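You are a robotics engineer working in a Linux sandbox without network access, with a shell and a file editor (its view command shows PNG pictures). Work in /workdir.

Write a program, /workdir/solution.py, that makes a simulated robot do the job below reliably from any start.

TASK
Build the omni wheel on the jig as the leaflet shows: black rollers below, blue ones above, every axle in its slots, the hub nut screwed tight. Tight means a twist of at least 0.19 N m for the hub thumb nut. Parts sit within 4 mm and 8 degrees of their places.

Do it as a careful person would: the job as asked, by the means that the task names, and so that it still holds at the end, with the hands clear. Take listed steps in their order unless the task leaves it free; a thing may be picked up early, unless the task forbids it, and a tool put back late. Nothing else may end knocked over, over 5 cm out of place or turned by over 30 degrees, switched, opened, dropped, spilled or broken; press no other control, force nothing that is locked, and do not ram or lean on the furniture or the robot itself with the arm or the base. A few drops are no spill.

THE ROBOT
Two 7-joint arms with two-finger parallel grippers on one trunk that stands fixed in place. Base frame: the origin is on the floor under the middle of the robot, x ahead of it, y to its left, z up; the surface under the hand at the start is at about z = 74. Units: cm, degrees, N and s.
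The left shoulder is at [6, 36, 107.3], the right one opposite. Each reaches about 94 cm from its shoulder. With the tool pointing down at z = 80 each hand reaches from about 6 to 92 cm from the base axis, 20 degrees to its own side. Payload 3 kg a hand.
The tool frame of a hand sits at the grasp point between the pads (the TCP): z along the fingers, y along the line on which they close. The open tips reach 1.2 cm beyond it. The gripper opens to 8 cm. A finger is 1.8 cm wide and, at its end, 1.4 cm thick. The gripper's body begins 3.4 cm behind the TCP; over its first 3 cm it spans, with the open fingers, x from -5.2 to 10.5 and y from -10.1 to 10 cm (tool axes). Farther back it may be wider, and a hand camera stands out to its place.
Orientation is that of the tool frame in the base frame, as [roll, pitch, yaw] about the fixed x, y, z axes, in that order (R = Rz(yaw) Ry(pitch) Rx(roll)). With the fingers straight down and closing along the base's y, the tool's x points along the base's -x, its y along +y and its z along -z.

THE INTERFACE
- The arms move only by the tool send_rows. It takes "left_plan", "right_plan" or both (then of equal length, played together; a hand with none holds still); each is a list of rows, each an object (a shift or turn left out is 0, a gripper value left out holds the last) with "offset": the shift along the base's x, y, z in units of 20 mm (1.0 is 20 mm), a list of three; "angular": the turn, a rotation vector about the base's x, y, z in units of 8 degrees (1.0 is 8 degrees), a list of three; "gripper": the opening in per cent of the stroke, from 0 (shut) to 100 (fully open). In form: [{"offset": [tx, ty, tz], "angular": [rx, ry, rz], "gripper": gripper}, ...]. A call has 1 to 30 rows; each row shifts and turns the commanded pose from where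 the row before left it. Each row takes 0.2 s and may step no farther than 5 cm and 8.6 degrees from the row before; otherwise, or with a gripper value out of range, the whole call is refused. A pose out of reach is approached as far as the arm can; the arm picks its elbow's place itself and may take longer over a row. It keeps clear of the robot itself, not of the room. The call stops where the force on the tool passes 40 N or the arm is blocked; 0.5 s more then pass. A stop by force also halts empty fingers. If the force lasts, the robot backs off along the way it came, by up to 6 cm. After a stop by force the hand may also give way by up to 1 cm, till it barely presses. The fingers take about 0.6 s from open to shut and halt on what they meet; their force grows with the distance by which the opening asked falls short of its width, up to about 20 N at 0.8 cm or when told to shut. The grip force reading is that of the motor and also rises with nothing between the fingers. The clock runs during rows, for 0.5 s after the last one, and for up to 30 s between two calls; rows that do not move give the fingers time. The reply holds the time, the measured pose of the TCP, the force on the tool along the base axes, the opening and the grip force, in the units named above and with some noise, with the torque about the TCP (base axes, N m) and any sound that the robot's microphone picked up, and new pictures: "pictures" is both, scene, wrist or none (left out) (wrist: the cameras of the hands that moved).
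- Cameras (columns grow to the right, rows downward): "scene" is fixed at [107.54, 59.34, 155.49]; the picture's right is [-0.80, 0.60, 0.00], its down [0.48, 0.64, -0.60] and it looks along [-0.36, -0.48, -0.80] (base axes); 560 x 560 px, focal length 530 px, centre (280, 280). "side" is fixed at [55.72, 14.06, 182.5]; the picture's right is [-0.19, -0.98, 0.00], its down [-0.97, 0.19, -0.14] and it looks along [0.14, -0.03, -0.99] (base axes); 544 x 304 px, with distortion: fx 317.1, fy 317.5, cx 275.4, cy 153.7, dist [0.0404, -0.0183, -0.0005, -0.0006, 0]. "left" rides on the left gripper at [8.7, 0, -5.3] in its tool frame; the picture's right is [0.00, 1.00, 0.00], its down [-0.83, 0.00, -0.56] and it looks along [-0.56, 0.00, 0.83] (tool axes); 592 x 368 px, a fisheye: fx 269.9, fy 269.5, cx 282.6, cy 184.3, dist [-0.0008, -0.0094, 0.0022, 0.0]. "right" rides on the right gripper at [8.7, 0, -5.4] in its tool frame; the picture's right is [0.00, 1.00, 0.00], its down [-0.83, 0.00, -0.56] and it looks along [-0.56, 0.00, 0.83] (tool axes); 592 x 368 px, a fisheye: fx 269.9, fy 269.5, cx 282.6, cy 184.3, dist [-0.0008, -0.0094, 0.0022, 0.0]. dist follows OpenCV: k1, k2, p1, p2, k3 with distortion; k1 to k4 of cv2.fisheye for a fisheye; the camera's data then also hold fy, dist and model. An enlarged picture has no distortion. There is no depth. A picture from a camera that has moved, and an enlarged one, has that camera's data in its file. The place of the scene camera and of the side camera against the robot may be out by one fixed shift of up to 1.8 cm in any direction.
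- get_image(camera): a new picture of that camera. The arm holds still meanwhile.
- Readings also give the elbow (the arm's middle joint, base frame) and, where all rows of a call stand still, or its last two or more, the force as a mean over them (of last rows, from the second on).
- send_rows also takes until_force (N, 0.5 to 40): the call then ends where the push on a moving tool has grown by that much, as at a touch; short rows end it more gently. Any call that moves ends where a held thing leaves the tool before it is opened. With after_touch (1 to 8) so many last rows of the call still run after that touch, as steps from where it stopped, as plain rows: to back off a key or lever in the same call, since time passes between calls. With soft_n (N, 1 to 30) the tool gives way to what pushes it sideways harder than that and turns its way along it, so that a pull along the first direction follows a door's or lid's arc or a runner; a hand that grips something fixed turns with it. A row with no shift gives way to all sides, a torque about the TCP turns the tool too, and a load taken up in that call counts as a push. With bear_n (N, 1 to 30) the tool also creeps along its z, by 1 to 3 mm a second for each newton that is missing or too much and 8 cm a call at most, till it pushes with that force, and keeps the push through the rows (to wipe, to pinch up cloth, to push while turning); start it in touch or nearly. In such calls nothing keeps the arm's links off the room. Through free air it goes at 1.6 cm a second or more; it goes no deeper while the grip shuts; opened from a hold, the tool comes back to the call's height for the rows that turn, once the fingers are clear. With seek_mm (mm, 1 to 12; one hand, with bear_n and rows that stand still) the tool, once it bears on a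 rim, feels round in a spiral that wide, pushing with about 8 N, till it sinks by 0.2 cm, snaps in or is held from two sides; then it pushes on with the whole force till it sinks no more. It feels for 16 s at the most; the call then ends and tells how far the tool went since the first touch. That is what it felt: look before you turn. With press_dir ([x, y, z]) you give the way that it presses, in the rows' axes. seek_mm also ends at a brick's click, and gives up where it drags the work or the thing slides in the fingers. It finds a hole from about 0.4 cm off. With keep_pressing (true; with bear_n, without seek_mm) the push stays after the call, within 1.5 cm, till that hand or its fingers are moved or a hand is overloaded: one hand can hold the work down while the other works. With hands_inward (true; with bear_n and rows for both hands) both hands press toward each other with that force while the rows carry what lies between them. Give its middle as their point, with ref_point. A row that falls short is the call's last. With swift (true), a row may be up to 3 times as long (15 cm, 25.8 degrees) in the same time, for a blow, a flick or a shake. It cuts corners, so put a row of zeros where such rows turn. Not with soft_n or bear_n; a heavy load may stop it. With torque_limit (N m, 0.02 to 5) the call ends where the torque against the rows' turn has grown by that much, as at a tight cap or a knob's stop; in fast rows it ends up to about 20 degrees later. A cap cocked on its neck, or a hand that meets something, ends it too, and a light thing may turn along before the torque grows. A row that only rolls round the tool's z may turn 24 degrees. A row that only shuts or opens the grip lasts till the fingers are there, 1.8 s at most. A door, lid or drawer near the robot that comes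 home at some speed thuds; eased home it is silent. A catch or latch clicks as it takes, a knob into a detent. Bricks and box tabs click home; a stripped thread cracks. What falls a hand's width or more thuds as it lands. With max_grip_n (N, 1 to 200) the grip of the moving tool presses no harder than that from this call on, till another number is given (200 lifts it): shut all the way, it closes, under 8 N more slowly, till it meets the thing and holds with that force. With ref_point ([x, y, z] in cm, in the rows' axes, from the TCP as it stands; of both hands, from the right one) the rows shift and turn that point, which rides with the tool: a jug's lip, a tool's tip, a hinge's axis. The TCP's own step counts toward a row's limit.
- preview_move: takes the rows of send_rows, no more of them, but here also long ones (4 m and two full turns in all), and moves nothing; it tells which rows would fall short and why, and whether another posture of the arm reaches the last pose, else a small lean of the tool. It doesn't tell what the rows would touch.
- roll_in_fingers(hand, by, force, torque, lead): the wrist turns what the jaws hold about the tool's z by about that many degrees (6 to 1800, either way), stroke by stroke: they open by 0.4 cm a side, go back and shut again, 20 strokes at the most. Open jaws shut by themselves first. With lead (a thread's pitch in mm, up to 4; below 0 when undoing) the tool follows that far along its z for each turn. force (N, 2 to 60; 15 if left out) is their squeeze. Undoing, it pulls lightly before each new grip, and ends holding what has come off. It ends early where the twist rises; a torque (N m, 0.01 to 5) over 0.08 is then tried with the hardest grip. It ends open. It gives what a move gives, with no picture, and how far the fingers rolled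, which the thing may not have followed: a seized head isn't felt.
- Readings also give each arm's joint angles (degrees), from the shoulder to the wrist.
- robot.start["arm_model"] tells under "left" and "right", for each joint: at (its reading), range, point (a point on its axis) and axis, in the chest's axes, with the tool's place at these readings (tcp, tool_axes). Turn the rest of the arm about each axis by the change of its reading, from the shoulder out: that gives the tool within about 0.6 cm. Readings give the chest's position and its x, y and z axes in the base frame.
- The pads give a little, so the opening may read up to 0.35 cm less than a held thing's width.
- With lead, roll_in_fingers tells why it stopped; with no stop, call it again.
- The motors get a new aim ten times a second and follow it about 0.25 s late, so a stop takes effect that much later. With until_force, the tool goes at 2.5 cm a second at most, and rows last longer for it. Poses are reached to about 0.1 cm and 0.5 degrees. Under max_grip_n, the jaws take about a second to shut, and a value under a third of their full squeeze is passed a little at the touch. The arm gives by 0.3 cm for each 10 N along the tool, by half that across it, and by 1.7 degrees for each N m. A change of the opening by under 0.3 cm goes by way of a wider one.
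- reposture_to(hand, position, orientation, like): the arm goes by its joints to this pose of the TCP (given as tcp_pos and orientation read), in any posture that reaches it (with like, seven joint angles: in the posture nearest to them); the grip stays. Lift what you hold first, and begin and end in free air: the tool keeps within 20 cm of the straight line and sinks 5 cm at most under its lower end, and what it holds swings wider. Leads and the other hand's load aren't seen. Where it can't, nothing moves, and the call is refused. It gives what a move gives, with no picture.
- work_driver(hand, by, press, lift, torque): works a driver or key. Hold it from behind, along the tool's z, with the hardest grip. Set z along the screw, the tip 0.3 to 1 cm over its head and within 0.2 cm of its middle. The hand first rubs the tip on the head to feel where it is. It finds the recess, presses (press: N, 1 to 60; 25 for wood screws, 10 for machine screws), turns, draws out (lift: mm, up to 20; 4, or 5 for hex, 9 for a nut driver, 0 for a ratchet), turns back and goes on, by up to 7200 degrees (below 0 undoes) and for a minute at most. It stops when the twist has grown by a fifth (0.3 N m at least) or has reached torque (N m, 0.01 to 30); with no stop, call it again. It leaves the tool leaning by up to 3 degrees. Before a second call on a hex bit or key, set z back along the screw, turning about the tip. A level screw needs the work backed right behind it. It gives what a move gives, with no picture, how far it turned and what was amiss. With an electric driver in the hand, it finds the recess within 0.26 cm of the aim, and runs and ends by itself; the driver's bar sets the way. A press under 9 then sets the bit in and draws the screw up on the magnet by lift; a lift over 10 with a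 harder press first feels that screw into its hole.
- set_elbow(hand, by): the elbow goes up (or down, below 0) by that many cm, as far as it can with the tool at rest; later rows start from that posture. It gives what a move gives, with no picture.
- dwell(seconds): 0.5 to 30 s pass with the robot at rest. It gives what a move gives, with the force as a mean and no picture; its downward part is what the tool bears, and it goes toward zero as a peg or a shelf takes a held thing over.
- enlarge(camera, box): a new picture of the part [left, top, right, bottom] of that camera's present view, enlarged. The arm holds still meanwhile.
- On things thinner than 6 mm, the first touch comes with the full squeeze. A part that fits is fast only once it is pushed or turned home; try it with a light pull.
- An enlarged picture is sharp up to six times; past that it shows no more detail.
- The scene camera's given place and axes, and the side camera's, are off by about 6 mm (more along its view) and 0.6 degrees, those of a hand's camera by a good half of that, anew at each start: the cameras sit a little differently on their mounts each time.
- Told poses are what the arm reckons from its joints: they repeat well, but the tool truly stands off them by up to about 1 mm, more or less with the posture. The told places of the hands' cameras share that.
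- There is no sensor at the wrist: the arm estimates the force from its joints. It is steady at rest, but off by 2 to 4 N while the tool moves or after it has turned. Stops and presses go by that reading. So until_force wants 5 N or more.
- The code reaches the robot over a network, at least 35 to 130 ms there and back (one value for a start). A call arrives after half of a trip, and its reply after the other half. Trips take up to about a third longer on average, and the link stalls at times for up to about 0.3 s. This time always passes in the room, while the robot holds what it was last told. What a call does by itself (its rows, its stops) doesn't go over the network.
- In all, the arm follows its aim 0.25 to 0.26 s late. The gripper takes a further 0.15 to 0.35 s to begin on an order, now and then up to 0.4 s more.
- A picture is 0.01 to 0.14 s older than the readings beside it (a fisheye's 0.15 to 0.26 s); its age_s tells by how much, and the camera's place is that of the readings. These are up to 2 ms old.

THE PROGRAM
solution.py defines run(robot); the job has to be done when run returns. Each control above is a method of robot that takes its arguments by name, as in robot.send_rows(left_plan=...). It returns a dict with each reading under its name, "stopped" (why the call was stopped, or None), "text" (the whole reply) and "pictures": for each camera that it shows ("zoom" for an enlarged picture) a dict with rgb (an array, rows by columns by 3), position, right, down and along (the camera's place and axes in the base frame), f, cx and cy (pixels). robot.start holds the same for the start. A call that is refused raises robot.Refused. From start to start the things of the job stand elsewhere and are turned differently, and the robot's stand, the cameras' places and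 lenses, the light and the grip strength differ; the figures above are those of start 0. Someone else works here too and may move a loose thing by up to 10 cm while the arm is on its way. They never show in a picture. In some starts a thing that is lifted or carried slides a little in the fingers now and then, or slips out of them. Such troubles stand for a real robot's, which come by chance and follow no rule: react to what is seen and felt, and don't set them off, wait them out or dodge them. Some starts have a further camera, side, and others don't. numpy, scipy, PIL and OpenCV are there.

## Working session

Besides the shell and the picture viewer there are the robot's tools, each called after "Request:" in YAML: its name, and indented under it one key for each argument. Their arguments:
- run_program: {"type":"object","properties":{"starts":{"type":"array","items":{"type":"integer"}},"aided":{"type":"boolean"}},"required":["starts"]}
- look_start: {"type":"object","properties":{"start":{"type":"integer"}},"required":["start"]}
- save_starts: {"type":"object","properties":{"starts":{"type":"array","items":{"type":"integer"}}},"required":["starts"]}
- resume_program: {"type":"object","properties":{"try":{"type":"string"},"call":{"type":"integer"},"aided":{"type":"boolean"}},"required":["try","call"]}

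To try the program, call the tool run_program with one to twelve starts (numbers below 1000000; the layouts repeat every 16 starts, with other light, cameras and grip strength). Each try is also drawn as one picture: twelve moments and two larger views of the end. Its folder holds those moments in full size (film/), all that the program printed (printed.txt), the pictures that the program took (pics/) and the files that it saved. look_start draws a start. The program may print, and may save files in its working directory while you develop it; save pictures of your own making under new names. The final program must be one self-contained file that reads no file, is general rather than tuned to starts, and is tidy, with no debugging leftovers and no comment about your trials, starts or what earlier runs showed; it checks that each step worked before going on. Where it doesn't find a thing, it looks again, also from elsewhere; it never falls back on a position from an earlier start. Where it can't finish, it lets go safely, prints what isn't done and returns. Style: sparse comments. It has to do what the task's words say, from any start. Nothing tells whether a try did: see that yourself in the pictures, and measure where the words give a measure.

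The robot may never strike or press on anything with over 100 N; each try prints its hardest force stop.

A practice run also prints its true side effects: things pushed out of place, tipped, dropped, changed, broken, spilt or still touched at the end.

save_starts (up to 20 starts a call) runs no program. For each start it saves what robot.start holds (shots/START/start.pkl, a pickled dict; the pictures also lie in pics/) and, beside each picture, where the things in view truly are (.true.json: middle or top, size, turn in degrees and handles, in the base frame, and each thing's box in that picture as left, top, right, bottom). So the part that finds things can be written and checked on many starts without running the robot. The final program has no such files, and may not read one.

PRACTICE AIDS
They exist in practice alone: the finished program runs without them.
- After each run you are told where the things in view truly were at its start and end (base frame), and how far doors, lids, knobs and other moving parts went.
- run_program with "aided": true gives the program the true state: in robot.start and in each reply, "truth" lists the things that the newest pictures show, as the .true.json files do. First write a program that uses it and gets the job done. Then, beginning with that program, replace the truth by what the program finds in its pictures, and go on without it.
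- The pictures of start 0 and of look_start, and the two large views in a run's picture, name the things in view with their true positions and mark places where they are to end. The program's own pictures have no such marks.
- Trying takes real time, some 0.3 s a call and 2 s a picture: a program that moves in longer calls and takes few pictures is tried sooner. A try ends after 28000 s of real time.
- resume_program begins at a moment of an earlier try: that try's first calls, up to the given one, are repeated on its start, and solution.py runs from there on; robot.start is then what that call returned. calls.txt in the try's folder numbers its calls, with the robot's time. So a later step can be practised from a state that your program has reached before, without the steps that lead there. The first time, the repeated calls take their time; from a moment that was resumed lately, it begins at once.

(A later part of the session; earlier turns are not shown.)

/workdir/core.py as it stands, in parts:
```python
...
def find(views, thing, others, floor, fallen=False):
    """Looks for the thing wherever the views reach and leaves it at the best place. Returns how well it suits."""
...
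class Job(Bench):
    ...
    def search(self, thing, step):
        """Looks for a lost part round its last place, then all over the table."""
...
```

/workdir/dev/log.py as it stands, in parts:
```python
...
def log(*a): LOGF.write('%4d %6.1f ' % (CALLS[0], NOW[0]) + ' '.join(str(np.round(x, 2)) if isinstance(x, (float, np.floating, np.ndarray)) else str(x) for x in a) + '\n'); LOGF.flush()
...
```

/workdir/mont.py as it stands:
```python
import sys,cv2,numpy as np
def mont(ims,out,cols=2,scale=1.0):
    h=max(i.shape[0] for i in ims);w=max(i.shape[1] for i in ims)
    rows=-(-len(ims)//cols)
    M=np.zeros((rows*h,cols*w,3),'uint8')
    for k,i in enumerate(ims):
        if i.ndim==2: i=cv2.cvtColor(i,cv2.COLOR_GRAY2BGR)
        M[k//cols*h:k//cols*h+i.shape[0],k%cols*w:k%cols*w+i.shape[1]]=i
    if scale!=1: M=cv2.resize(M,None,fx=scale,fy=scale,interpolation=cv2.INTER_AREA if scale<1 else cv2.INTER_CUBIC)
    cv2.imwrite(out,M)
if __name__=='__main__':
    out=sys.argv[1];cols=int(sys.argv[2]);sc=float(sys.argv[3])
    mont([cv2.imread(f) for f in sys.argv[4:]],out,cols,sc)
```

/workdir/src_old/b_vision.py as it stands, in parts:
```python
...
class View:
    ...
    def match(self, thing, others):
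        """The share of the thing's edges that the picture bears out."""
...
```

```bash
cd /workdir; cat > ev.sh <<'E'
#!/bin/bash
# ev.sh run : drops, troubles and what was found
grep -E "DROP|TROUBLE|FIND|SETTLE|STOPOVER|LOWER_WHEEL|SET_ASIDE|Traceback|Error" runs/$1/log.txt | grep -v "FIND \[1, 2, 3, 4\]\|TROUBLE a part slipped" | sed 's/np.float64//g; s/array//g; s/  */ /g; s/\[ /[/g; s/^ //; s/ cpu.*//; s/edge [0-9.]* col/c/; s/ roller//; s/ plate//' | awk '{ $2=""; print }' | python3 -c "
import sys,re
out=''
for l in sys.stdin:
    l=l.strip(); l=re.sub(r'(-?\d+\.\d*)',lambda m:m[1] if re.match(r'0\.\d\d?$',m[1]) and '[' not in l[l.find(']')+1:m.start()] else '%.0f'%float(m[1]),l)
    if 'SETTLE' in l and re.search(r' (red|white|hub|cover) 0\.[6-9].*\[7[78] -?\d+ (7[589]|8\d) -?0 -?0',l): continue
    l=re.sub(r'\(.(left|right)., \((\d+)\).*',r'\1 \2',l)
    out+=('\n' if 'DROP' in l or 'TROUBLE' in l else ' | ')+l
print(out)"
E
chmod +x ev.sh; for s in 64 65 67 69; do echo "== $s"; ./ev.sh 022_start$s | cut -c1-330; done
```

```text
== 64

55  DROP red at [76 5 85] | 62  FIND [21, 22] red 0.88 c 0.97 [78 9 78 -0 0 30]
77  DROP black at [63 33 82] | 84  FIND [28, 29] black 0.81 c 0.89 [62 36 76 0 -7 180] | 88  SETTLE [30, 31] black 0.91 c 0.94 [62 36 76 0 -5 180]
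135  DROP black at [62 27 78] | 142  FIND [47, 48] black 0.86 c 0.96 [62 27 76 -6 0 -0] | 146  SETTLE [49, 50] black 0.91 c 0.96 [62 27 76 -4 0 0]
175  DROP black at [78 2 82 ] | 183  FIND [59, 60] black 0.77 c 0.86 [78 3 79 0 -0 -179] | 187  SETTLE [61, 62] black 0.94 c 0.95 [78 3 79 0 -0 -179 ]
200  DROP wheel at [78 9 84]
201  TROUBLE the wheel was stopped as it was turned | 202  LOWER_WHEEL | 203  SETTLE [67] red 0.31 c 0.9 [78 9 78 -2 8 -35] | 203  FIND [67] red 0.06 c 0.54 [78 9 75 12 13 41]
332  DROP blue at [75 3 83] | 339  FIND [106, 107] blue 0.87 c 0.86 [75 3 81 0 -0 152] | 343  SETTLE [108, 109] blue 0.93 c 0.9 [75 3 81 0 -1 152]
== 65

40  DROP hub at [78 9 84]
41  TROUBLE the right hand was stopped on its way | 42  SET_ASIDE | 52  FIND [17, 18] hub 0.24 c 0.74 [75 -6 75 1 -5 7] | 52  FIND [17, 18] hub lying 0.56 c 0.83 [73 -14 74 1 -0 -124] | 56  SETTLE [19, 20] hub 0.73 c 0.62 [75 -11 77 106 56 -83] | 56  STOPOVER hub None | 56  STOPOVER hub right 14 | 67  STOPOVER hub right 14
244  DROP white at [74 7 87 ] | 255  FIND [73, 74] white 0.92 c 0.99 [78 9 81 0 -3 30] | 259  SETTLE [75, 76] white 0.91 c 0.99 [78 9 81 0 -3 30] | 267  FIND [79, 80] black 0.64 c 0.81 [84 6 78 -1 1 65] | 271  SETTLE [81, 82] black 0.86 c 0.88 [84 6 78 -1 1 64]
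293  DROP blue at [62 5 78 ] | 300  FIND [89, 90] blue 0.8 c 0.84 [62 5 76 0 -1 0 ] | 304  SETTLE [91, 92] blue 0.95 c 0.87 [62 5 76 0 -0 0 ] | 308  SETTLE [93, 94] white 0.92 c 0.99 [78 9 79 -1 1 31]
315  DROP blue at [81 15 85] | 322  FIND [96, 97] blue 0.85 c 0.86 [81 15 81 0 1 151] | 326  SETTLE [98, 99] blue 0.94 c 0.9 [81 15 81 -1 -3 151] | 330  SETTLE [100, 101] white 0.92 c 0.98 [78 9 79 -1 1 31]
337  DROP blue at [62 -0 85] | 345  FIND [103, 104] blue 0.82 c 0.88 [62 -0 76 -2 -0 0] | 349  SETTLE [105, 106] blue 0.95 c 0.88 [62 -0 76 -5 -0 1] | 354  SETTLE [107, 108] white 0.87 c 0.98 [78 9 79 -1 1 31 ]
363  DROP blue at [75 3 84] | 370  FIND [111, 112] blue 0.96 c 0.92 [75 3 81 -0 2 151] | 374  SETTLE [113, 114] blue 0.96 c 0.91 [75 3 81 1 1 151]
== 67
 | 32  STOPOVER hub right 9
67  DROP red at [76 4 88] | 74  FIND [22, 23] red 0.87 c 0.97 [79 8 74 -0 0 29 ] | 78  SETTLE [24, 25] red 0.9 c 0.97 [79 8 74 -0 0 29]
91  DROP red at [77 4 88] | 98  FIND [29, 30] red 0.88 c 0.98 [79 8 74 -0 0 29] | 102  SETTLE [31, 32] red 0.87 c 0.97 [79 8 74 0 -0 29]
115  DROP red at [74 -5 87] | 124  FIND [36, 37] red 0.89 c 0.99 [79 4 75 -12 1 -4] | 129  SETTLE [38, 39] red 0.89 c 0.98 [79 4 76 -12 1 -4]
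143  DROP red at [76 7 87 ] | 151  FIND [43, 44] red 0.89 c 0.98 [79 6 75 -6 3 57] | 155  SETTLE [45, 46] red 0.89 c 0.98 [79 5 75 -6 3 57]
163  TROUBLE the red isn't where it was | 168  FIND [50, 51] red 0.77 c 0.98 [78 12 74 0 0 56] | 172  SETTLE [52, 53] red 0.91 c 0.98 [78 12 74 0 -0 56]
220  DROP black at [72 -3 82] | 227  FIND [67, 68] black 0.62 c 0.81 [71 4 75 6 3 49] | 232  SETTLE [69, 70] black 0.91 c 0.83 [71 4 75 7 3 50 ] | 237  STOPOVER black right 6
305  DROP wheel at [78 -6 83]
306  TROUBLE the right hand was stopped on its way | 307  LOWER_WHEEL
340  DROP black at [62 12 78] | 347  FIND [100, 101] black 0.72 c 0.86 [62 12 76 -6 0 0] | 351  SETTLE [102, 103] black 0.91 c 0.95 [62 12 76 -12 0 1]
490  DROP wheel at [78 -6 85] | 492  LOWER_WHEEL
580  DROP nut at [77 -19 88] | 588  FIND [173, 174] nut 0.91 c 0.96 [77 -20 74 -0 -0 25] | 592  SETTLE [175, 176] nut 0.94 c 0.99 [77 -20 74 0 -0 25]
602  DROP nut at [77 -20 78] | 609  FIND [180, 181] nut 0.9 c 0.96 [77 -20 74 -0 -0 -21] | 613  SETTLE [182, 183] nut 0.91 c 0.97 [77 -20 74 0 0 -21]
623  DROP nut at [77 -20 78] | 630  FIND [187, 188] nut 0.89 c 0.97 [77 -20 74 0 -0 24] | 634  SETTLE [189, 190] nut 0.92 c 0.98 [77 -20 74 0 -0 24 ]
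644  DROP nut at [77 -20 78] | 651  FIND [194, 195] nut 0.88 c 0.97 [76 -20 74 0 -0 -21] | 655  SETTLE [196, 197] nut 0.92 c 0.98 [76 -20 74 0 -0 -21]
== 69

54  DROP red at [78 15 78] | 61  FIND [20, 21] red 0.81 c 0.98 [75 18 74 -0 -0 53] | 65  SETTLE [22, 23] red 0.7 c 0.98 [75 18 74 -0 -0 54 ] | 69  SETTLE [24, 25] hub 0.69 c 1 [78 4 76 -0 -0 30]
75  DROP red at [78 16 78] | 82  FIND [27, 28] red 0.72 c 0.99 [75 18 74 -0 -0 54] | 86  SETTLE [29, 30] red 0.83 c 0.98 [75 18 74 -0 -0 54] | 90  SETTLE [31, 32] hub 0.77 c 1 [78 4 76 -0 -0 31]
113  DROP black at [73 0.66 82] | 120  FIND [39, 40] black 0.56 c 0.81 [73 1 79 1 1 120] | 124  SETTLE [41, 42] black 0.86 c 0.84 [73 1 79 2 4 120]
137  DROP black at [72 0.67 81] | 144  FIND [47, 48] black 0.63 c 0.9 [73 1 79 1 5 119] | 148  SETTLE [49, 50] black 0.89 c 0.93 [73 1 79 4 6 120]
216  DROP wheel at [78 4 84]
217  TROUBLE the wheel was stopped as it was turned | 218  LOWER_WHEEL
252  DROP wheel at [78 4 84]
253  TROUBLE the left hand was stopped on its way | 254  LOWER_WHEEL | 255  SETTLE [79] red 0.86 c 0.99 [78 4 78 -1 -0 -91]
361  DROP blue at [69 -10 85] | 368  FIND [113, 114] blue 0.7 c 0.83 [69 -17 75 -4 -0 11 ] | 372  SETTLE [115, 116] blue 0.93 c 0.91 [69 -17 75 -3 -0 12]
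402  DROP blue at [62 -0 78] | 410  FIND [125, 126] blue 0.83 c 0.87 [62 -0 76 -4 -0 0] | 414  SETTLE [127, 128] blue 0.95 c 0.9 [62 -0 76 -2 0 1]
493  DROP blue at [71 -4 85] | 500  FIND [152, 153] blue 0.79 c 0.86 [69 -5 75 0 -0 83] | 504  SETTLE [154, 155] blue 0.82 c 0.89 [69 -5 75 1 -1 83] | 509  STOPOVER blue right 14
566  DROP nut at [80 -33 78] | 573  FIND [173, 174] nut 0.87 c 0.97 [80 -33 74 0 -0 3] | 577  SETTLE [175, 176] nut 0.92 c 0.97 [80 -33 74 0 -0 3]
```

```bash
cd /workdir; for s in 71 73 75; do echo "== $s"; ./ev.sh 022_start$s | cut -c1-260 | grep -v "^[0-9]*  DROP \(blue\|black\|red\|nut\|cover\)" | head -9; done; for s in 71 73; do n=$(grep "DROP wheel" runs/022_start$s/log.txt | tail -1 | awk '{print $1}'); awk -v n=$n '$1>=n-3 && $1<=n+8' runs/022_start$s/log.txt | grep -v "SNAP\|route" | sed 's/  */ /g; s/\[ /[/g; s/ j3.*//' | cut -c1-165; echo; done
```

```text
== 71
 | 30  STOPOVER hub ('right', (0.12), 2, ([66, -26, 80 , 0 , -0 , 25]), ([69 , 9 , 80 , 0 , -0 , 10]))
130  TROUBLE the black is out of reach | 134  FIND [43, 44] black 0.77 c 0.94 [62 32 75 -0 -0 114] | 138  SETTLE [45, 46] black 0.88 c 0.94 [62 32 75 -0 -0 114] | 142  STOPOVER black None
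142  TROUBLE the black is out of reach | 146  FIND [49, 50] black 0.76 c 0.94 [62 32 75 -1 -1 114] | 150  SETTLE [51, 52] black 0.9 c 0.94 [62 32 75 -1 -1 114] | 154  STOPOVER black left 21
416  DROP wheel at [78 14 85] | 424  SETTLE [134, 135] white 0.18 c 0.56 [78 15 80 1 1 -80] | 424  FIND [134, 135] white 0.09 c 0.61 [79 16 74 17 -8 25]
424  TROUBLE the hub isn't seen on the jig | 428  SETTLE [136, 137] white 0.2 c 0.68 [77 16 80 -36 -4 -77] | 428  FIND [136, 137] white 0.09 c 0.53 [93 19 75 11 35 29]
428  TROUBLE the hub isn't seen on the jig | 432  SETTLE [138, 139] white 0.2 c 0.61 [78 16 80 -21 -2 -75] | 432  FIND [138, 139] white 0.08 c 0.58 [78 15 75 -17 14 11]
432  TROUBLE the hub isn't seen on the jig | 436  SETTLE [140, 141] white 0.19 c 0.6 [78 16 79 -22 -2 -75] | 436  FIND [140, 141] white 0.1 c 0.66 [79 16 74 4 -2 25]
436  TROUBLE the hub isn't seen on the jig | 440  SETTLE [142, 143] white 0.2 c 0.57 [78 16 79 -19 -8 -82] | 440  FIND [142, 143] white 0.11 c 0.52 [93 16 75 14 36 31]
440  TROUBLE the hub isn't seen on the jig
== 73

382  DROP wheel at [78 4 86 ] | 389  SETTLE [118, 119] white 0.23 c 0.58 [76 5 80 4 -11 -71] | 389  FIND [118, 119] white 0.1 c 0.66 [77 5 77 16 -3 23]
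389  TROUBLE the hub isn't seen on the jig | 393  SETTLE [120, 121] white 0.21 c 0.61 [77 4 79 -0 -20 -75] | 393  FIND [120, 121] white 0.12 c 0.69 [77 5 77 10 -3 21]
393  TROUBLE the hub isn't seen on the jig | 397  SETTLE [122, 123] white 0.23 c 0.62 [77 4 79 2 -18 -73] | 397  FIND [122, 123] white 0.14 c 0.63 [77 5 79 -16 -20 45 ]
397  TROUBLE the hub isn't seen on the jig | 401  SETTLE [124, 125] white 0.21 c 0.6 [76 5 80 -0 0 -74] | 401  FIND [124, 125] white 0.11 c 0.66 [76 5 79 0 -0 28]
401  TROUBLE the hub isn't seen on the jig | 405  SETTLE [126, 127] white 0.24 c 0.65 [77 5 79 11 -16 -72] | 405  FIND [126, 127] white 0.12 c 0.69 [76 5 80 -12 -3 24]
405  TROUBLE the hub isn't seen on the jig
== 75
 | 30  STOPOVER hub right 7
155  DROP wheel at [78 14 84]
156  TROUBLE the wheel was stopped as it was turned | 157  LOWER_WHEEL
242  DROP white at [73 -5 88] | 250  FIND [76, 77] white 0.52 c 0.99 [77 -6 74 -0 -0 41] | 254  SETTLE [78, 79] white 0.76 c 0.99 [77 -6 74 -0 -0 41]
 413 938.4 follow left 7 None {} err [0.01 -0.03 -0.09] [-0.08 -0.03 0.36] w 2.36 F [-0.2 0.5 -6.8] T [-0.25 0.07 -0.05]
 414 938.4 locate 133 jig match 0.0 moved [0. 0. 0.] [0. 0. 0.] at [78.02 13.95 74. 0. 0. 179.93]
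 414 938.4 held 133 hub match 0.8 moved [-0.01 0.05 0.02] [0.09 0.04 0.08] at [78.01 14. 77.26 -0.13 0.09 -150.67]
 415 939.7 follow left 2 None {} err [-0. -0.07 0.01] [-0.05 0.06 -0.1 ] w 2.36 F [-0.8 -0.4 -5.5] T [-0.19 -0.12 -0.07]
 416 944.3 DROP wheel at [78.04 13.82 85.23]
 417 945.5 TROUBLE a part slipped from the left hand
 417 945.5 RECOVER
 418 946.3 follow left 1 0 {} err [0. 0. -0.01] [-0. -0. 0.] w 0.0 F [-1.4 1.2 0.4] T [-0.25 0.1 -0.01]
 419 948.3 follow left 7 None {} err [-0.02 0.07 -0.03] [0. 0. 0.] w 0.0 F [-2.2 1.3 0.5] T [-0.28 -0.06 -0.15]
 419 948.3 INSPECT
 421 956.3 follow left 34 8 {} err [0.05 0.07 0.03] [0.03 0.14 0.23] w 7.99 F [2.3 -0.1 -0.2] T [-0.04 0.44 0.31]
 423 960.7 follow left 18 8 {} err [0. -0.1 -0.05] [0.08 -0.18 0.13] w 7.99 F [0. -0.4 0.8] T [-0.02 0.05 0.03]
 424 960.7 SETTLE [134, 135] white plate 0.18 edge 0.18 col 0.56 [77.6 15.28 80.25 0.77 0.56 -80.22] cpu 7.64
 424 960.7 FIND [134, 135] white plate 0.09 edge 0.21 col 0.61 [79.14 16.1 73.75 16.55 -7.78 24.54] cpu 35.96
 424 960.7 TROUBLE the hub isn't seen on the jig
 424 960.7 RECOVER
 424 960.7 INSPECT

 379 821.8 follow left 7 None {} err [-0.04 0.04 -0.05] [0.2 -0.14 -0.14] w 2.36 F [-0.5 -0.8 -5. ] T [-0.07 -0.21 -0.19]
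 380 821.8 locate 117 jig match 0.0 moved [0. 0. 0.] [0. 0. 0.] at [77.91 4.05 74. -0. -0. -179.71]
 380 821.8 held 117 hub match 0.89 moved [0.02 -0.03 -0.05] [-0.17 -0.13 -0.01] at [77.93 4.02 77.35 0.09 -0.27 -149.17]
 381 823.1 follow left 2 None {} err [0. -0.01 0.07] [-0.18 -0.11 0.04] w 2.36 F [0. -0.5 -5.5] T [0.01 -0.04 -0.17]
 382 825.5 DROP wheel at [77.95 4.04 85.5 ]
 383 826.6 TROUBLE a part slipped from the left hand
 383 826.6 RECOVER
 384 827.4 follow left 1 0 {} err [0. 0. 0.01] [-0.02 -0.1 0.1 ] w 0.0 F [1.9 1.8 -0.8] T [-0.21 0.11 -0.21]
 385 829.4 follow left 7 None {} err [-0.02 0. -0.03] [-0.02 -0.1 0.1 ] w 0.0 F [1.9 1.4 -0.5] T [-0.27 0.12 -0.05]
 385 829.4 INSPECT
 386 835.3 follow left 26 8 {} err [0.05 -0.01 0.04] [0.09 0.04 0.02] w 8.0 F [-2. -0.6 -0.1] T [-0.23 -0.29 -0.08]
 388 839.7 follow left 18 8 {} err [-0.02 0.02 0.03] [0.32 -0.01 0.22] w 8.0 F [-0.7 0.1 1.1] T [0.01 -0.09 -0.26]
 389 839.7 SETTLE [118, 119] white plate 0.23 edge 0.23 col 0.58 [76.29 4.7 79.75 4.39 -11.33 -70.85] cpu 6.14
 389 839.7 FIND [118, 119] white plate 0.1 edge 0.18 col 0.66 [76.52 5.35 77.21 15.96 -3.01 22.98] cpu 68.22
 389 839.7 TROUBLE the hub isn't seen on the jig
 389 839.7 RECOVER
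 389 839.7 INSPECT
 390 874.0 follow left 18 8 {} err [-0.04 0.05 0.01] [-0.13 0.05 0.02] w 8.0 F [-1.2 -2.8 -1.2] T [0.1 -0.18 -0.14]
```

```bash
cd /workdir; python3 mont.py v/m.jpg 3 .55 runs/022_start71/o134_find.jpg runs/022_start71/o135_find.jpg runs/022_start71/o045_settle.jpg runs/022_start73/o118_find.jpg runs/022_start73/o119_find.jpg runs/022_start64/o067_settle.jpg; ls runs/022_start71/state_4* runs/022_start73/state_38* runs/022_start71/state_1[23]*
```

```text
runs/022_start71/state_130.pkl
runs/022_start71/state_407.pkl
runs/022_start71/state_417.pkl
runs/022_start71/state_42.pkl
runs/022_start71/state_424.pkl
runs/022_start71/state_428.pkl
runs/022_start71/state_432.pkl
runs/022_start71/state_436.pkl
runs/022_start73/state_383.pkl
runs/022_start73/state_389.pkl
```

View /workdir/v/m.jpg

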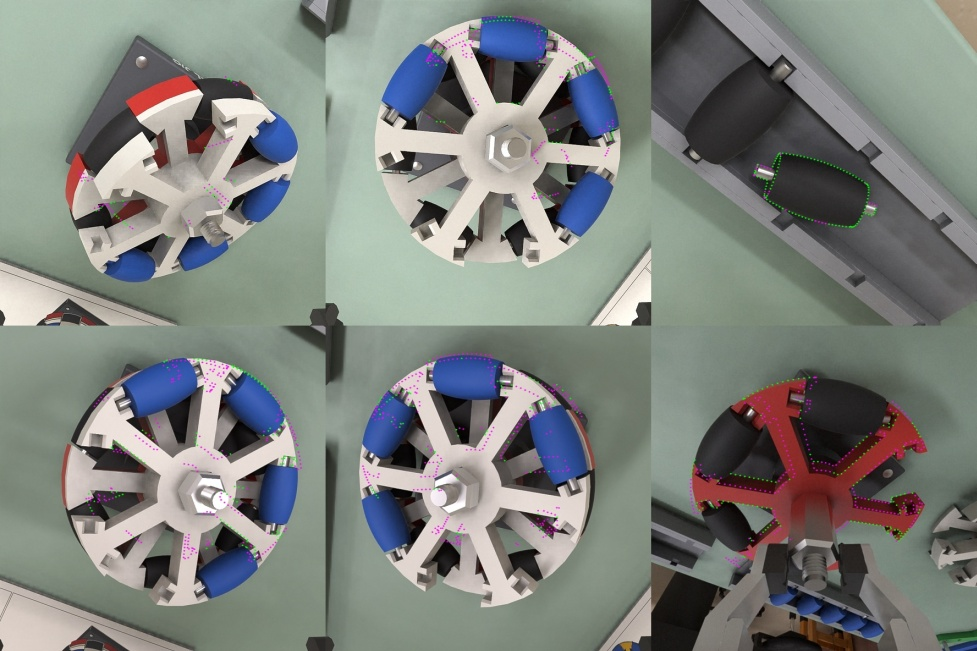

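```bash
cd /workdir && ls && wc -l src/*.py && cat src/a_geometry.py
```

```text
base.py
build.py
cam.py
core.py
d2.py
d3.py
d4.py
dev
dims.py
dl.py
dry.py
dv.py
ed.py
ev.sh
ex1.py
hs.py
lay.py
layouts.pkl
lg.sh
mklay.py
mont.py
o1.py
pics
rnd.py
runs
shots
solution.py
src
src_old
start0
t.py
t2.py
t_cal.py
t_dims.py
t_dims2.py
t_find.py
t_hand.py
t_plan.py
t_plan2.py
t_rack.py
t_white.py
tr.sh
v
  301 src/a_geometry.py
  334 src/b_vision.py
  143 src/c_arms.py
  103 src/d_plans.py
  124 src/e_bench.py
  545 src/f_job.py
 1550 total
"""Builds the omni wheel on its jig: hub, red plate, black rollers, white plate, blue rollers, cover, nut.

Every part is found by fitting a model of its edges to wrist pictures. Grasps and paths are
chosen against the same models. Lengths are in cm, angles in degrees, poses are 4 x 4 matrices.
"""
import collections
import itertools

import cv2
import numpy as np
from numpy.linalg import inv, norm
from scipy.spatial import cKDTree
from scipy.spatial.transform import Rotation

TABLE = 74.0
HANDS = ("left", "right")


class Trouble(Exception):
    """A step did not go as planned."""


# ---------------------------------------------------------------- poses

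def rigid(shift=(0, 0, 0), turn=(0, 0, 0)):
    pose = np.eye(4)
    pose[:3, :3] = Rotation.from_rotvec(np.radians(turn)).as_matrix()
    pose[:3, 3] = shift
    return pose


def spin(angle):
    return rigid(turn=(0, 0, angle))


def up(height):
    return rigid((0, 0, height))


def about(point, angle):
    """A turn about the upright line through the point."""
    return rigid(point) @ spin(angle) @ rigid(-point)


def apply(pose, points):
    return points @ pose[:3, :3].T + pose[:3, 3]


def turn_of(pose):
    return np.degrees(Rotation.from_matrix(pose[:3, :3]).as_rotvec())


def yaw_of(pose):
    return np.degrees(np.arctan2(pose[1, 0], pose[0, 0]))


def tilt_of(pose):
    return np.degrees(np.arccos(np.clip(pose[2, 2], -1, 1)))


def level(pose, height=TABLE):
    return rigid((*pose[:2, 3], height), (0, 0, yaw_of(pose)))


def wrap(angle, period=360):
    return (angle + period / 2) % period - period / 2


def unit(v):
    return v / (norm(v, axis=-1, keepdims=True) + 1e-12)


def thin(points, count):
    return points[np.linspace(0, len(points) - 1, min(count, len(points))).astype(int)]


def crossing(start, end, low, high):
    """Where, from 0 to 1, each segment enters and leaves a box."""
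    step = end - start + 1e-9
    a, b = (low - start) / step, (high - start) / step
    return np.maximum(np.minimum(a, b).max(-1), 0), np.minimum(np.maximum(a, b).min(-1), 1)


# ---------------------------------------------------------------- shapes

def polar(radius, angle):
    angle = np.radians(angle)
    return np.stack([radius * np.cos(angle), radius * np.sin(angle)], -1)


def circle(radius, corners=48, start=0):
    return polar(radius, start + np.arange(corners) * 360 / corners)


def hexagon(across, start=30):
    return circle(across / np.sqrt(3), 6, start)


def repeated(half, count, start=0):
    """An outline of `count` equal sectors, from the half of one that lies above the x axis."""
    half = np.array(half, float)
    sector = np.vstack([half[::-1] * [1, -1], half])
    return np.vstack([sector @ spin(start + k * 360 / count)[:2, :2].T for k in range(count)])


def spokes(start=0, pocket=0):
    """Six spokes with a roller's gap at `start`, and axle pockets of that half width."""
    notch = [(6.4 - pocket, 2), (6.4 - pocket, 2.7), (6.4 + pocket, 2.7), (6.4 + pocket, 2)]
    half = [*polar(2.7, np.array([5.7, 17.2])), (5.6, 2.54), (5.6, 2)]
    return repeated(half + (notch if pocket else []) + [*polar(7.5, np.array([15.47, 21.3, 27.1]))], 6, start)


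def rails(pockets):
    rail = [(3.1, -13.3), (3.1, 13.3), (2.1, 13.3)]
    for y in RACK_PLACES[::-1] if pockets else ():
        rail += [(2.1, y + .35), (2.75, y + .35), (2.75, y - .35), (2.1, y - .35)]
    rail = np.array(rail + [(2.1, -13.3)])
    return rail, -rail


class Shape:
    def survey(self, points):
        """Keeps the bounds, points on the faces that look up, and a cloud for clearance checks."""
        self.low, self.high = points.min(0) - .02, points.max(0) + .02
        self.middle, self.rest = (self.low + self.high) / 2, up(-self.low[2])
        self.radius = norm(points[:, :2], axis=1).max()
        pitch = min(.5, self.radius / 8)
        grid = np.mgrid[self.low[0]:self.high[0]:pitch, self.low[1]:self.high[1]:pitch, self.high[2]:self.low[2]:-.05]
        grid = np.moveaxis(grid, 0, -1).reshape(-1, grid.shape[-1], 3)
        solid = self.inside(grid)
        self.tops = grid[np.arange(len(grid)), solid.argmax(1)][solid.any(1)]
        points = np.vstack([points, self.tops])
        self.cloud = points[np.unique(np.round(points / .3), axis=0, return_index=True)[1]]

    def hides(self, points, eye):
        enter, leave = crossing(points, eye, self.low, self.high)
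        near = np.flatnonzero(enter < leave)
        share = enter[near, None] + (leave - enter)[near, None] * np.linspace(.1, 1, 36) ** 1.6
        hidden = np.zeros(len(points), bool)
        hidden[near] = self.inside(points[near, None] + share[..., None] * (eye - points[near, None])).any(1)
        return hidden


class Stack(Shape):
    """Extruded outlines on top of each other; a layer is its top height and its outlines."""
    CELL = .025

    def __init__(self, period, step, *layers):
        self.period = period
        self.levels = np.array([0] + [layer[0] for layer in layers])
        self.half = (np.abs(np.vstack([o for layer in layers for o in layer[1:]])).max(0) / self.CELL).astype(int) + 3
        self.solid = np.zeros((len(layers) + 2, *(2 * self.half[::-1] + 1)), np.uint8)
        edges = []
        for k, (top, *outlines) in enumerate(layers):
            cv2.fillPoly(self.solid[k + 1], [np.int32((o / self.CELL + self.half) * 16 + .5) for o in outlines], 1, shift=4)
            for outline in outlines:
                edges += self.trace(outline, self.levels[k], top, step)
        points, along = np.array(edges)[:, :3], np.array(edges)[:, 3:]
        upright = along[:, 2] > 0
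        first = np.where(upright[:, None], [1, 0, 0], [0, 0, 1])
        around = np.einsum("kc,cnd->nkd", circle(1, 12, 15), np.array([first, np.cross(along, first)]))
        filled = self.inside(points[:, None] + .07 * around)
        crease = (filled.sum(1) >= 1) & (filled.sum(1) <= 4 + upright)
        self.creases = points[crease], along[crease], -unit((around * filled[..., None]).sum(1))[crease]
        self.survey(points[crease])

    @staticmethod
    def trace(outline, bottom, top, step):
        edges = []
        for before, corner, after in zip(np.roll(outline, 1, 0), outline, np.roll(outline, -1, 0)):
            side = after - corner
            count = max(1, round(norm(side) / step))
            edges += [(*(corner + side * (k + .5) / count), z, *unit(side), 0) for k in range(count) for z in (bottom, top)]
            if unit(side) @ unit(corner - before) < .8:
                count = int((top - bottom) / step)
                edges += [(*corner, bottom + (top - bottom) * (k + .5) / count, 0, 0, 1) for k in range(count)]
        return edges

    def inside(self, points):
        cell = np.clip(points[..., :2] / self.CELL + self.half + .5, 0, 2 * self.half).astype(int)
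        return self.solid[np.searchsorted(self.levels, points[..., 2]), cell[..., 1], cell[..., 0]] > 0

    def edges(self, eye):
        return self.creases


class Barrel(Shape):
    """A roller with its axle along x."""
    period = 180
    END, AXLE, PIN, BELLY, TAPER = 1.9, 2.59, .235, 1.19, .24 / 1.9 ** 2

    def __init__(self):
        x, angle = np.mgrid[-self.AXLE:self.AXLE:21j, 0:360:20].reshape(2, -1)
        self.survey(np.c_[x, polar(self.girth(x), angle)])

    def girth(self, x):
        return np.where(abs(x) <= self.END, self.BELLY - self.TAPER * x ** 2, self.PIN)

    def inside(self, points):
        return (abs(points[..., 0]) < self.AXLE) & (norm(points[..., 1:], axis=-1) < self.girth(points[..., 0]))

    def edges(self, eye):
        found = []
        for end, count in ((self.END, 40), (self.AXLE, 14)):
            rim = circle(1, count)
            for sign in (-1, 1):
                x = np.full(count, sign * end)
                found.append((np.c_[x, rim * self.girth(end)], np.c_[0 * x, -rim[:, 1], rim[:, 0]], unit(np.c_[x / end, rim])))
        for x in (np.linspace(-1.8, 1.8, 26), np.linspace(2.05, 2.45, 4), -np.linspace(2.05, 2.45, 4)):
            girth, slope = self.girth(x), np.where(abs(x) < self.END, -2 * self.TAPER * x, 0)
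            cosine = (girth + slope * (eye[0] - x)) / norm(eye[1:])
            for sign in (-1, 1):
                out = polar(1, np.degrees(np.arctan2(eye[2], eye[1]) + sign * np.arccos(np.clip(cosine, -1, 1))))
                outline = np.c_[x, out * girth[:, None]]
                found.append([part[abs(cosine) < .9] for part in (outline, unit(np.gradient(outline, axis=0)), np.c_[0 * x, out])])
        return [np.vstack(part) for part in zip(*found)]


class Group(Shape):
    """Shapes at fixed poses, seen as one."""

    def __init__(self, period, *parts):
        self.period, self.parts = period, parts
        self.survey(np.vstack([apply(pose, shape.cloud) for shape, pose in parts]))

    def inside(self, points):
        return np.any([shape.inside(apply(inv(pose), points)) for shape, pose in self.parts], 0)

    def edges(self, eye):
        found = []
        for shape, pose in self.parts:
            points, along, out = shape.edges(apply(inv(pose), eye))
            found.append((apply(pose, points), along @ pose[:3, :3].T, out @ pose[:3, :3].T))
        return [np.vstack(part) for part in zip(*found)]


RACK_PLACES = 4.6 * (np.arange(6) - 2.5)
BORE = hexagon(2.45)
BOLTS = [circle(.41, 10) + corner for corner in circle(6.22, 4, 45)]
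JIG = Stack(180, .3, (1.3, circle(7.78, 4, 45)), (1.47, circle(3), hexagon(2.46, 0), *BOLTS),
            (2.85, circle(3), hexagon(2.46, 0)), (3, circle(3), hexagon(2.77, 0)))
SOCKET = Stack(60, .15, (2.85, circle(2.2), hexagon(2.46, 0)), (3, circle(2.2), hexagon(2.77, 0)))
RACK = Stack(180, .3, (.32, circle(np.sqrt(2), 4, 45) * [3.1, 13.3]), (1.38, *rails(False)), (1.78, *rails(True)))
HUB = Stack(60, .2, (1.6, hexagon(2.4)), (2.1, circle(2.38)), (7.2, hexagon(2.4)), (7.4, hexagon(2)), (8.7, circle(.5, 16)))
RED = Stack(60, .3, (.7, spokes(), BORE), (1.25, spokes(0, .275), BORE), (1.4, spokes(0, .425), BORE))
WHITE = Stack(60, .3, (.5, spokes(), BORE), (1.1, circle(2.7), BORE), (1.8, spokes(30), BORE),
              (2.35, spokes(30, .275), BORE), (2.5, spokes(30, .425), BORE))
COVER = Stack(60, .3, (.5, spokes(30), BORE), (1.5, circle(2.7), BORE))
KNOB = repeated(polar(np.array([2.1, 2, 1.96]), np.array([5.6, 14, 21.5])), 8)
NUT = Stack(45, .15, (.4, circle(1.1, 24), circle(.65, 20)), (1.8, KNOB, circle(.65, 20)))
ROLLER = Barrel()
RACK_SEATS = [rigid((0, y, 1.6)) for y in RACK_PLACES]
FULL_RACK = Group(180, (RACK, np.eye(4)), *[(ROLLER, seat) for seat in RACK_SEATS])
FULL_RACK.tops = FULL_RACK.tops[FULL_RACK.tops[:, 2] > 2.3]  # the rollers give it its colour
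LYING = rigid((-3.7, 0, 2.79), (0, 103, 0))
LYING_HUB = Group(360, (HUB, LYING))


class Thing:
    """A part or fixture. It follows what it is `on`: another thing or the arm that holds it."""

    def __init__(self, name, shape, colour, local=None, on=None):
        self.name, self.shape, self.colour, self.on = name, shape, colour, on
        self.local = np.eye(4) if local is None else local
        self.stray = self.relayed = False

    @property
    def pose(self):
        return self.on.pose @ self.local if self.on else self.local

    @pose.setter
    def pose(self, pose):
        self.local = inv(self.on.pose) @ pose if self.on else pose

    def rest_on(self, carrier):
        pose, self.on = self.pose, carrier
        self.pose = pose

    def rides(self, carrier):
        return self.on is carrier or isinstance(self.on, Thing) and self.on.rides(carrier)

    def cloud(self):
        return apply(self.pose, self.shape.cloud)

    def centre(self):
        return apply(self.pose, self.shape.middle)

    def frame(self):
        """An upright frame at its centre."""
        return rigid(self.centre(), (0, 0, yaw_of(self.pose)))


def gripper_boxes(width):
    """Low and high corners in the tool frame: fingers and palm first, then what stands behind them."""
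    a = width / 2
    finger = [(-.9, a, -.6, .9, a + 1.45, 1.2), (-1.05, a, -2, 1.05, a + 2, -.6), (-1.05, a, -3.4, 1.05, a + 2.6, -2)]
    boxes = finger + [(x0, -y1, z0, x1, -y0, z1) for x0, y0, z0, x1, y1, z1 in finger]
    boxes += [(-2.1, -10.1, -5, 2.1, 10.1, -3.4), (-3.2, -10.1, -10.4, 3.2, 10.1, -5), (-5.2, -1.7, -8.2, -2.6, 1.7, -4.5),
              (7.2, -1.5, -8.4, 10.6, 1.5, -4.9), (2.7, -1.5, -10, 8, 1.5, -6.5), (-4.6, -9, -24, 4.6, 9, -10.4)]
    return np.array(boxes).reshape(-1, 2, 3)
```

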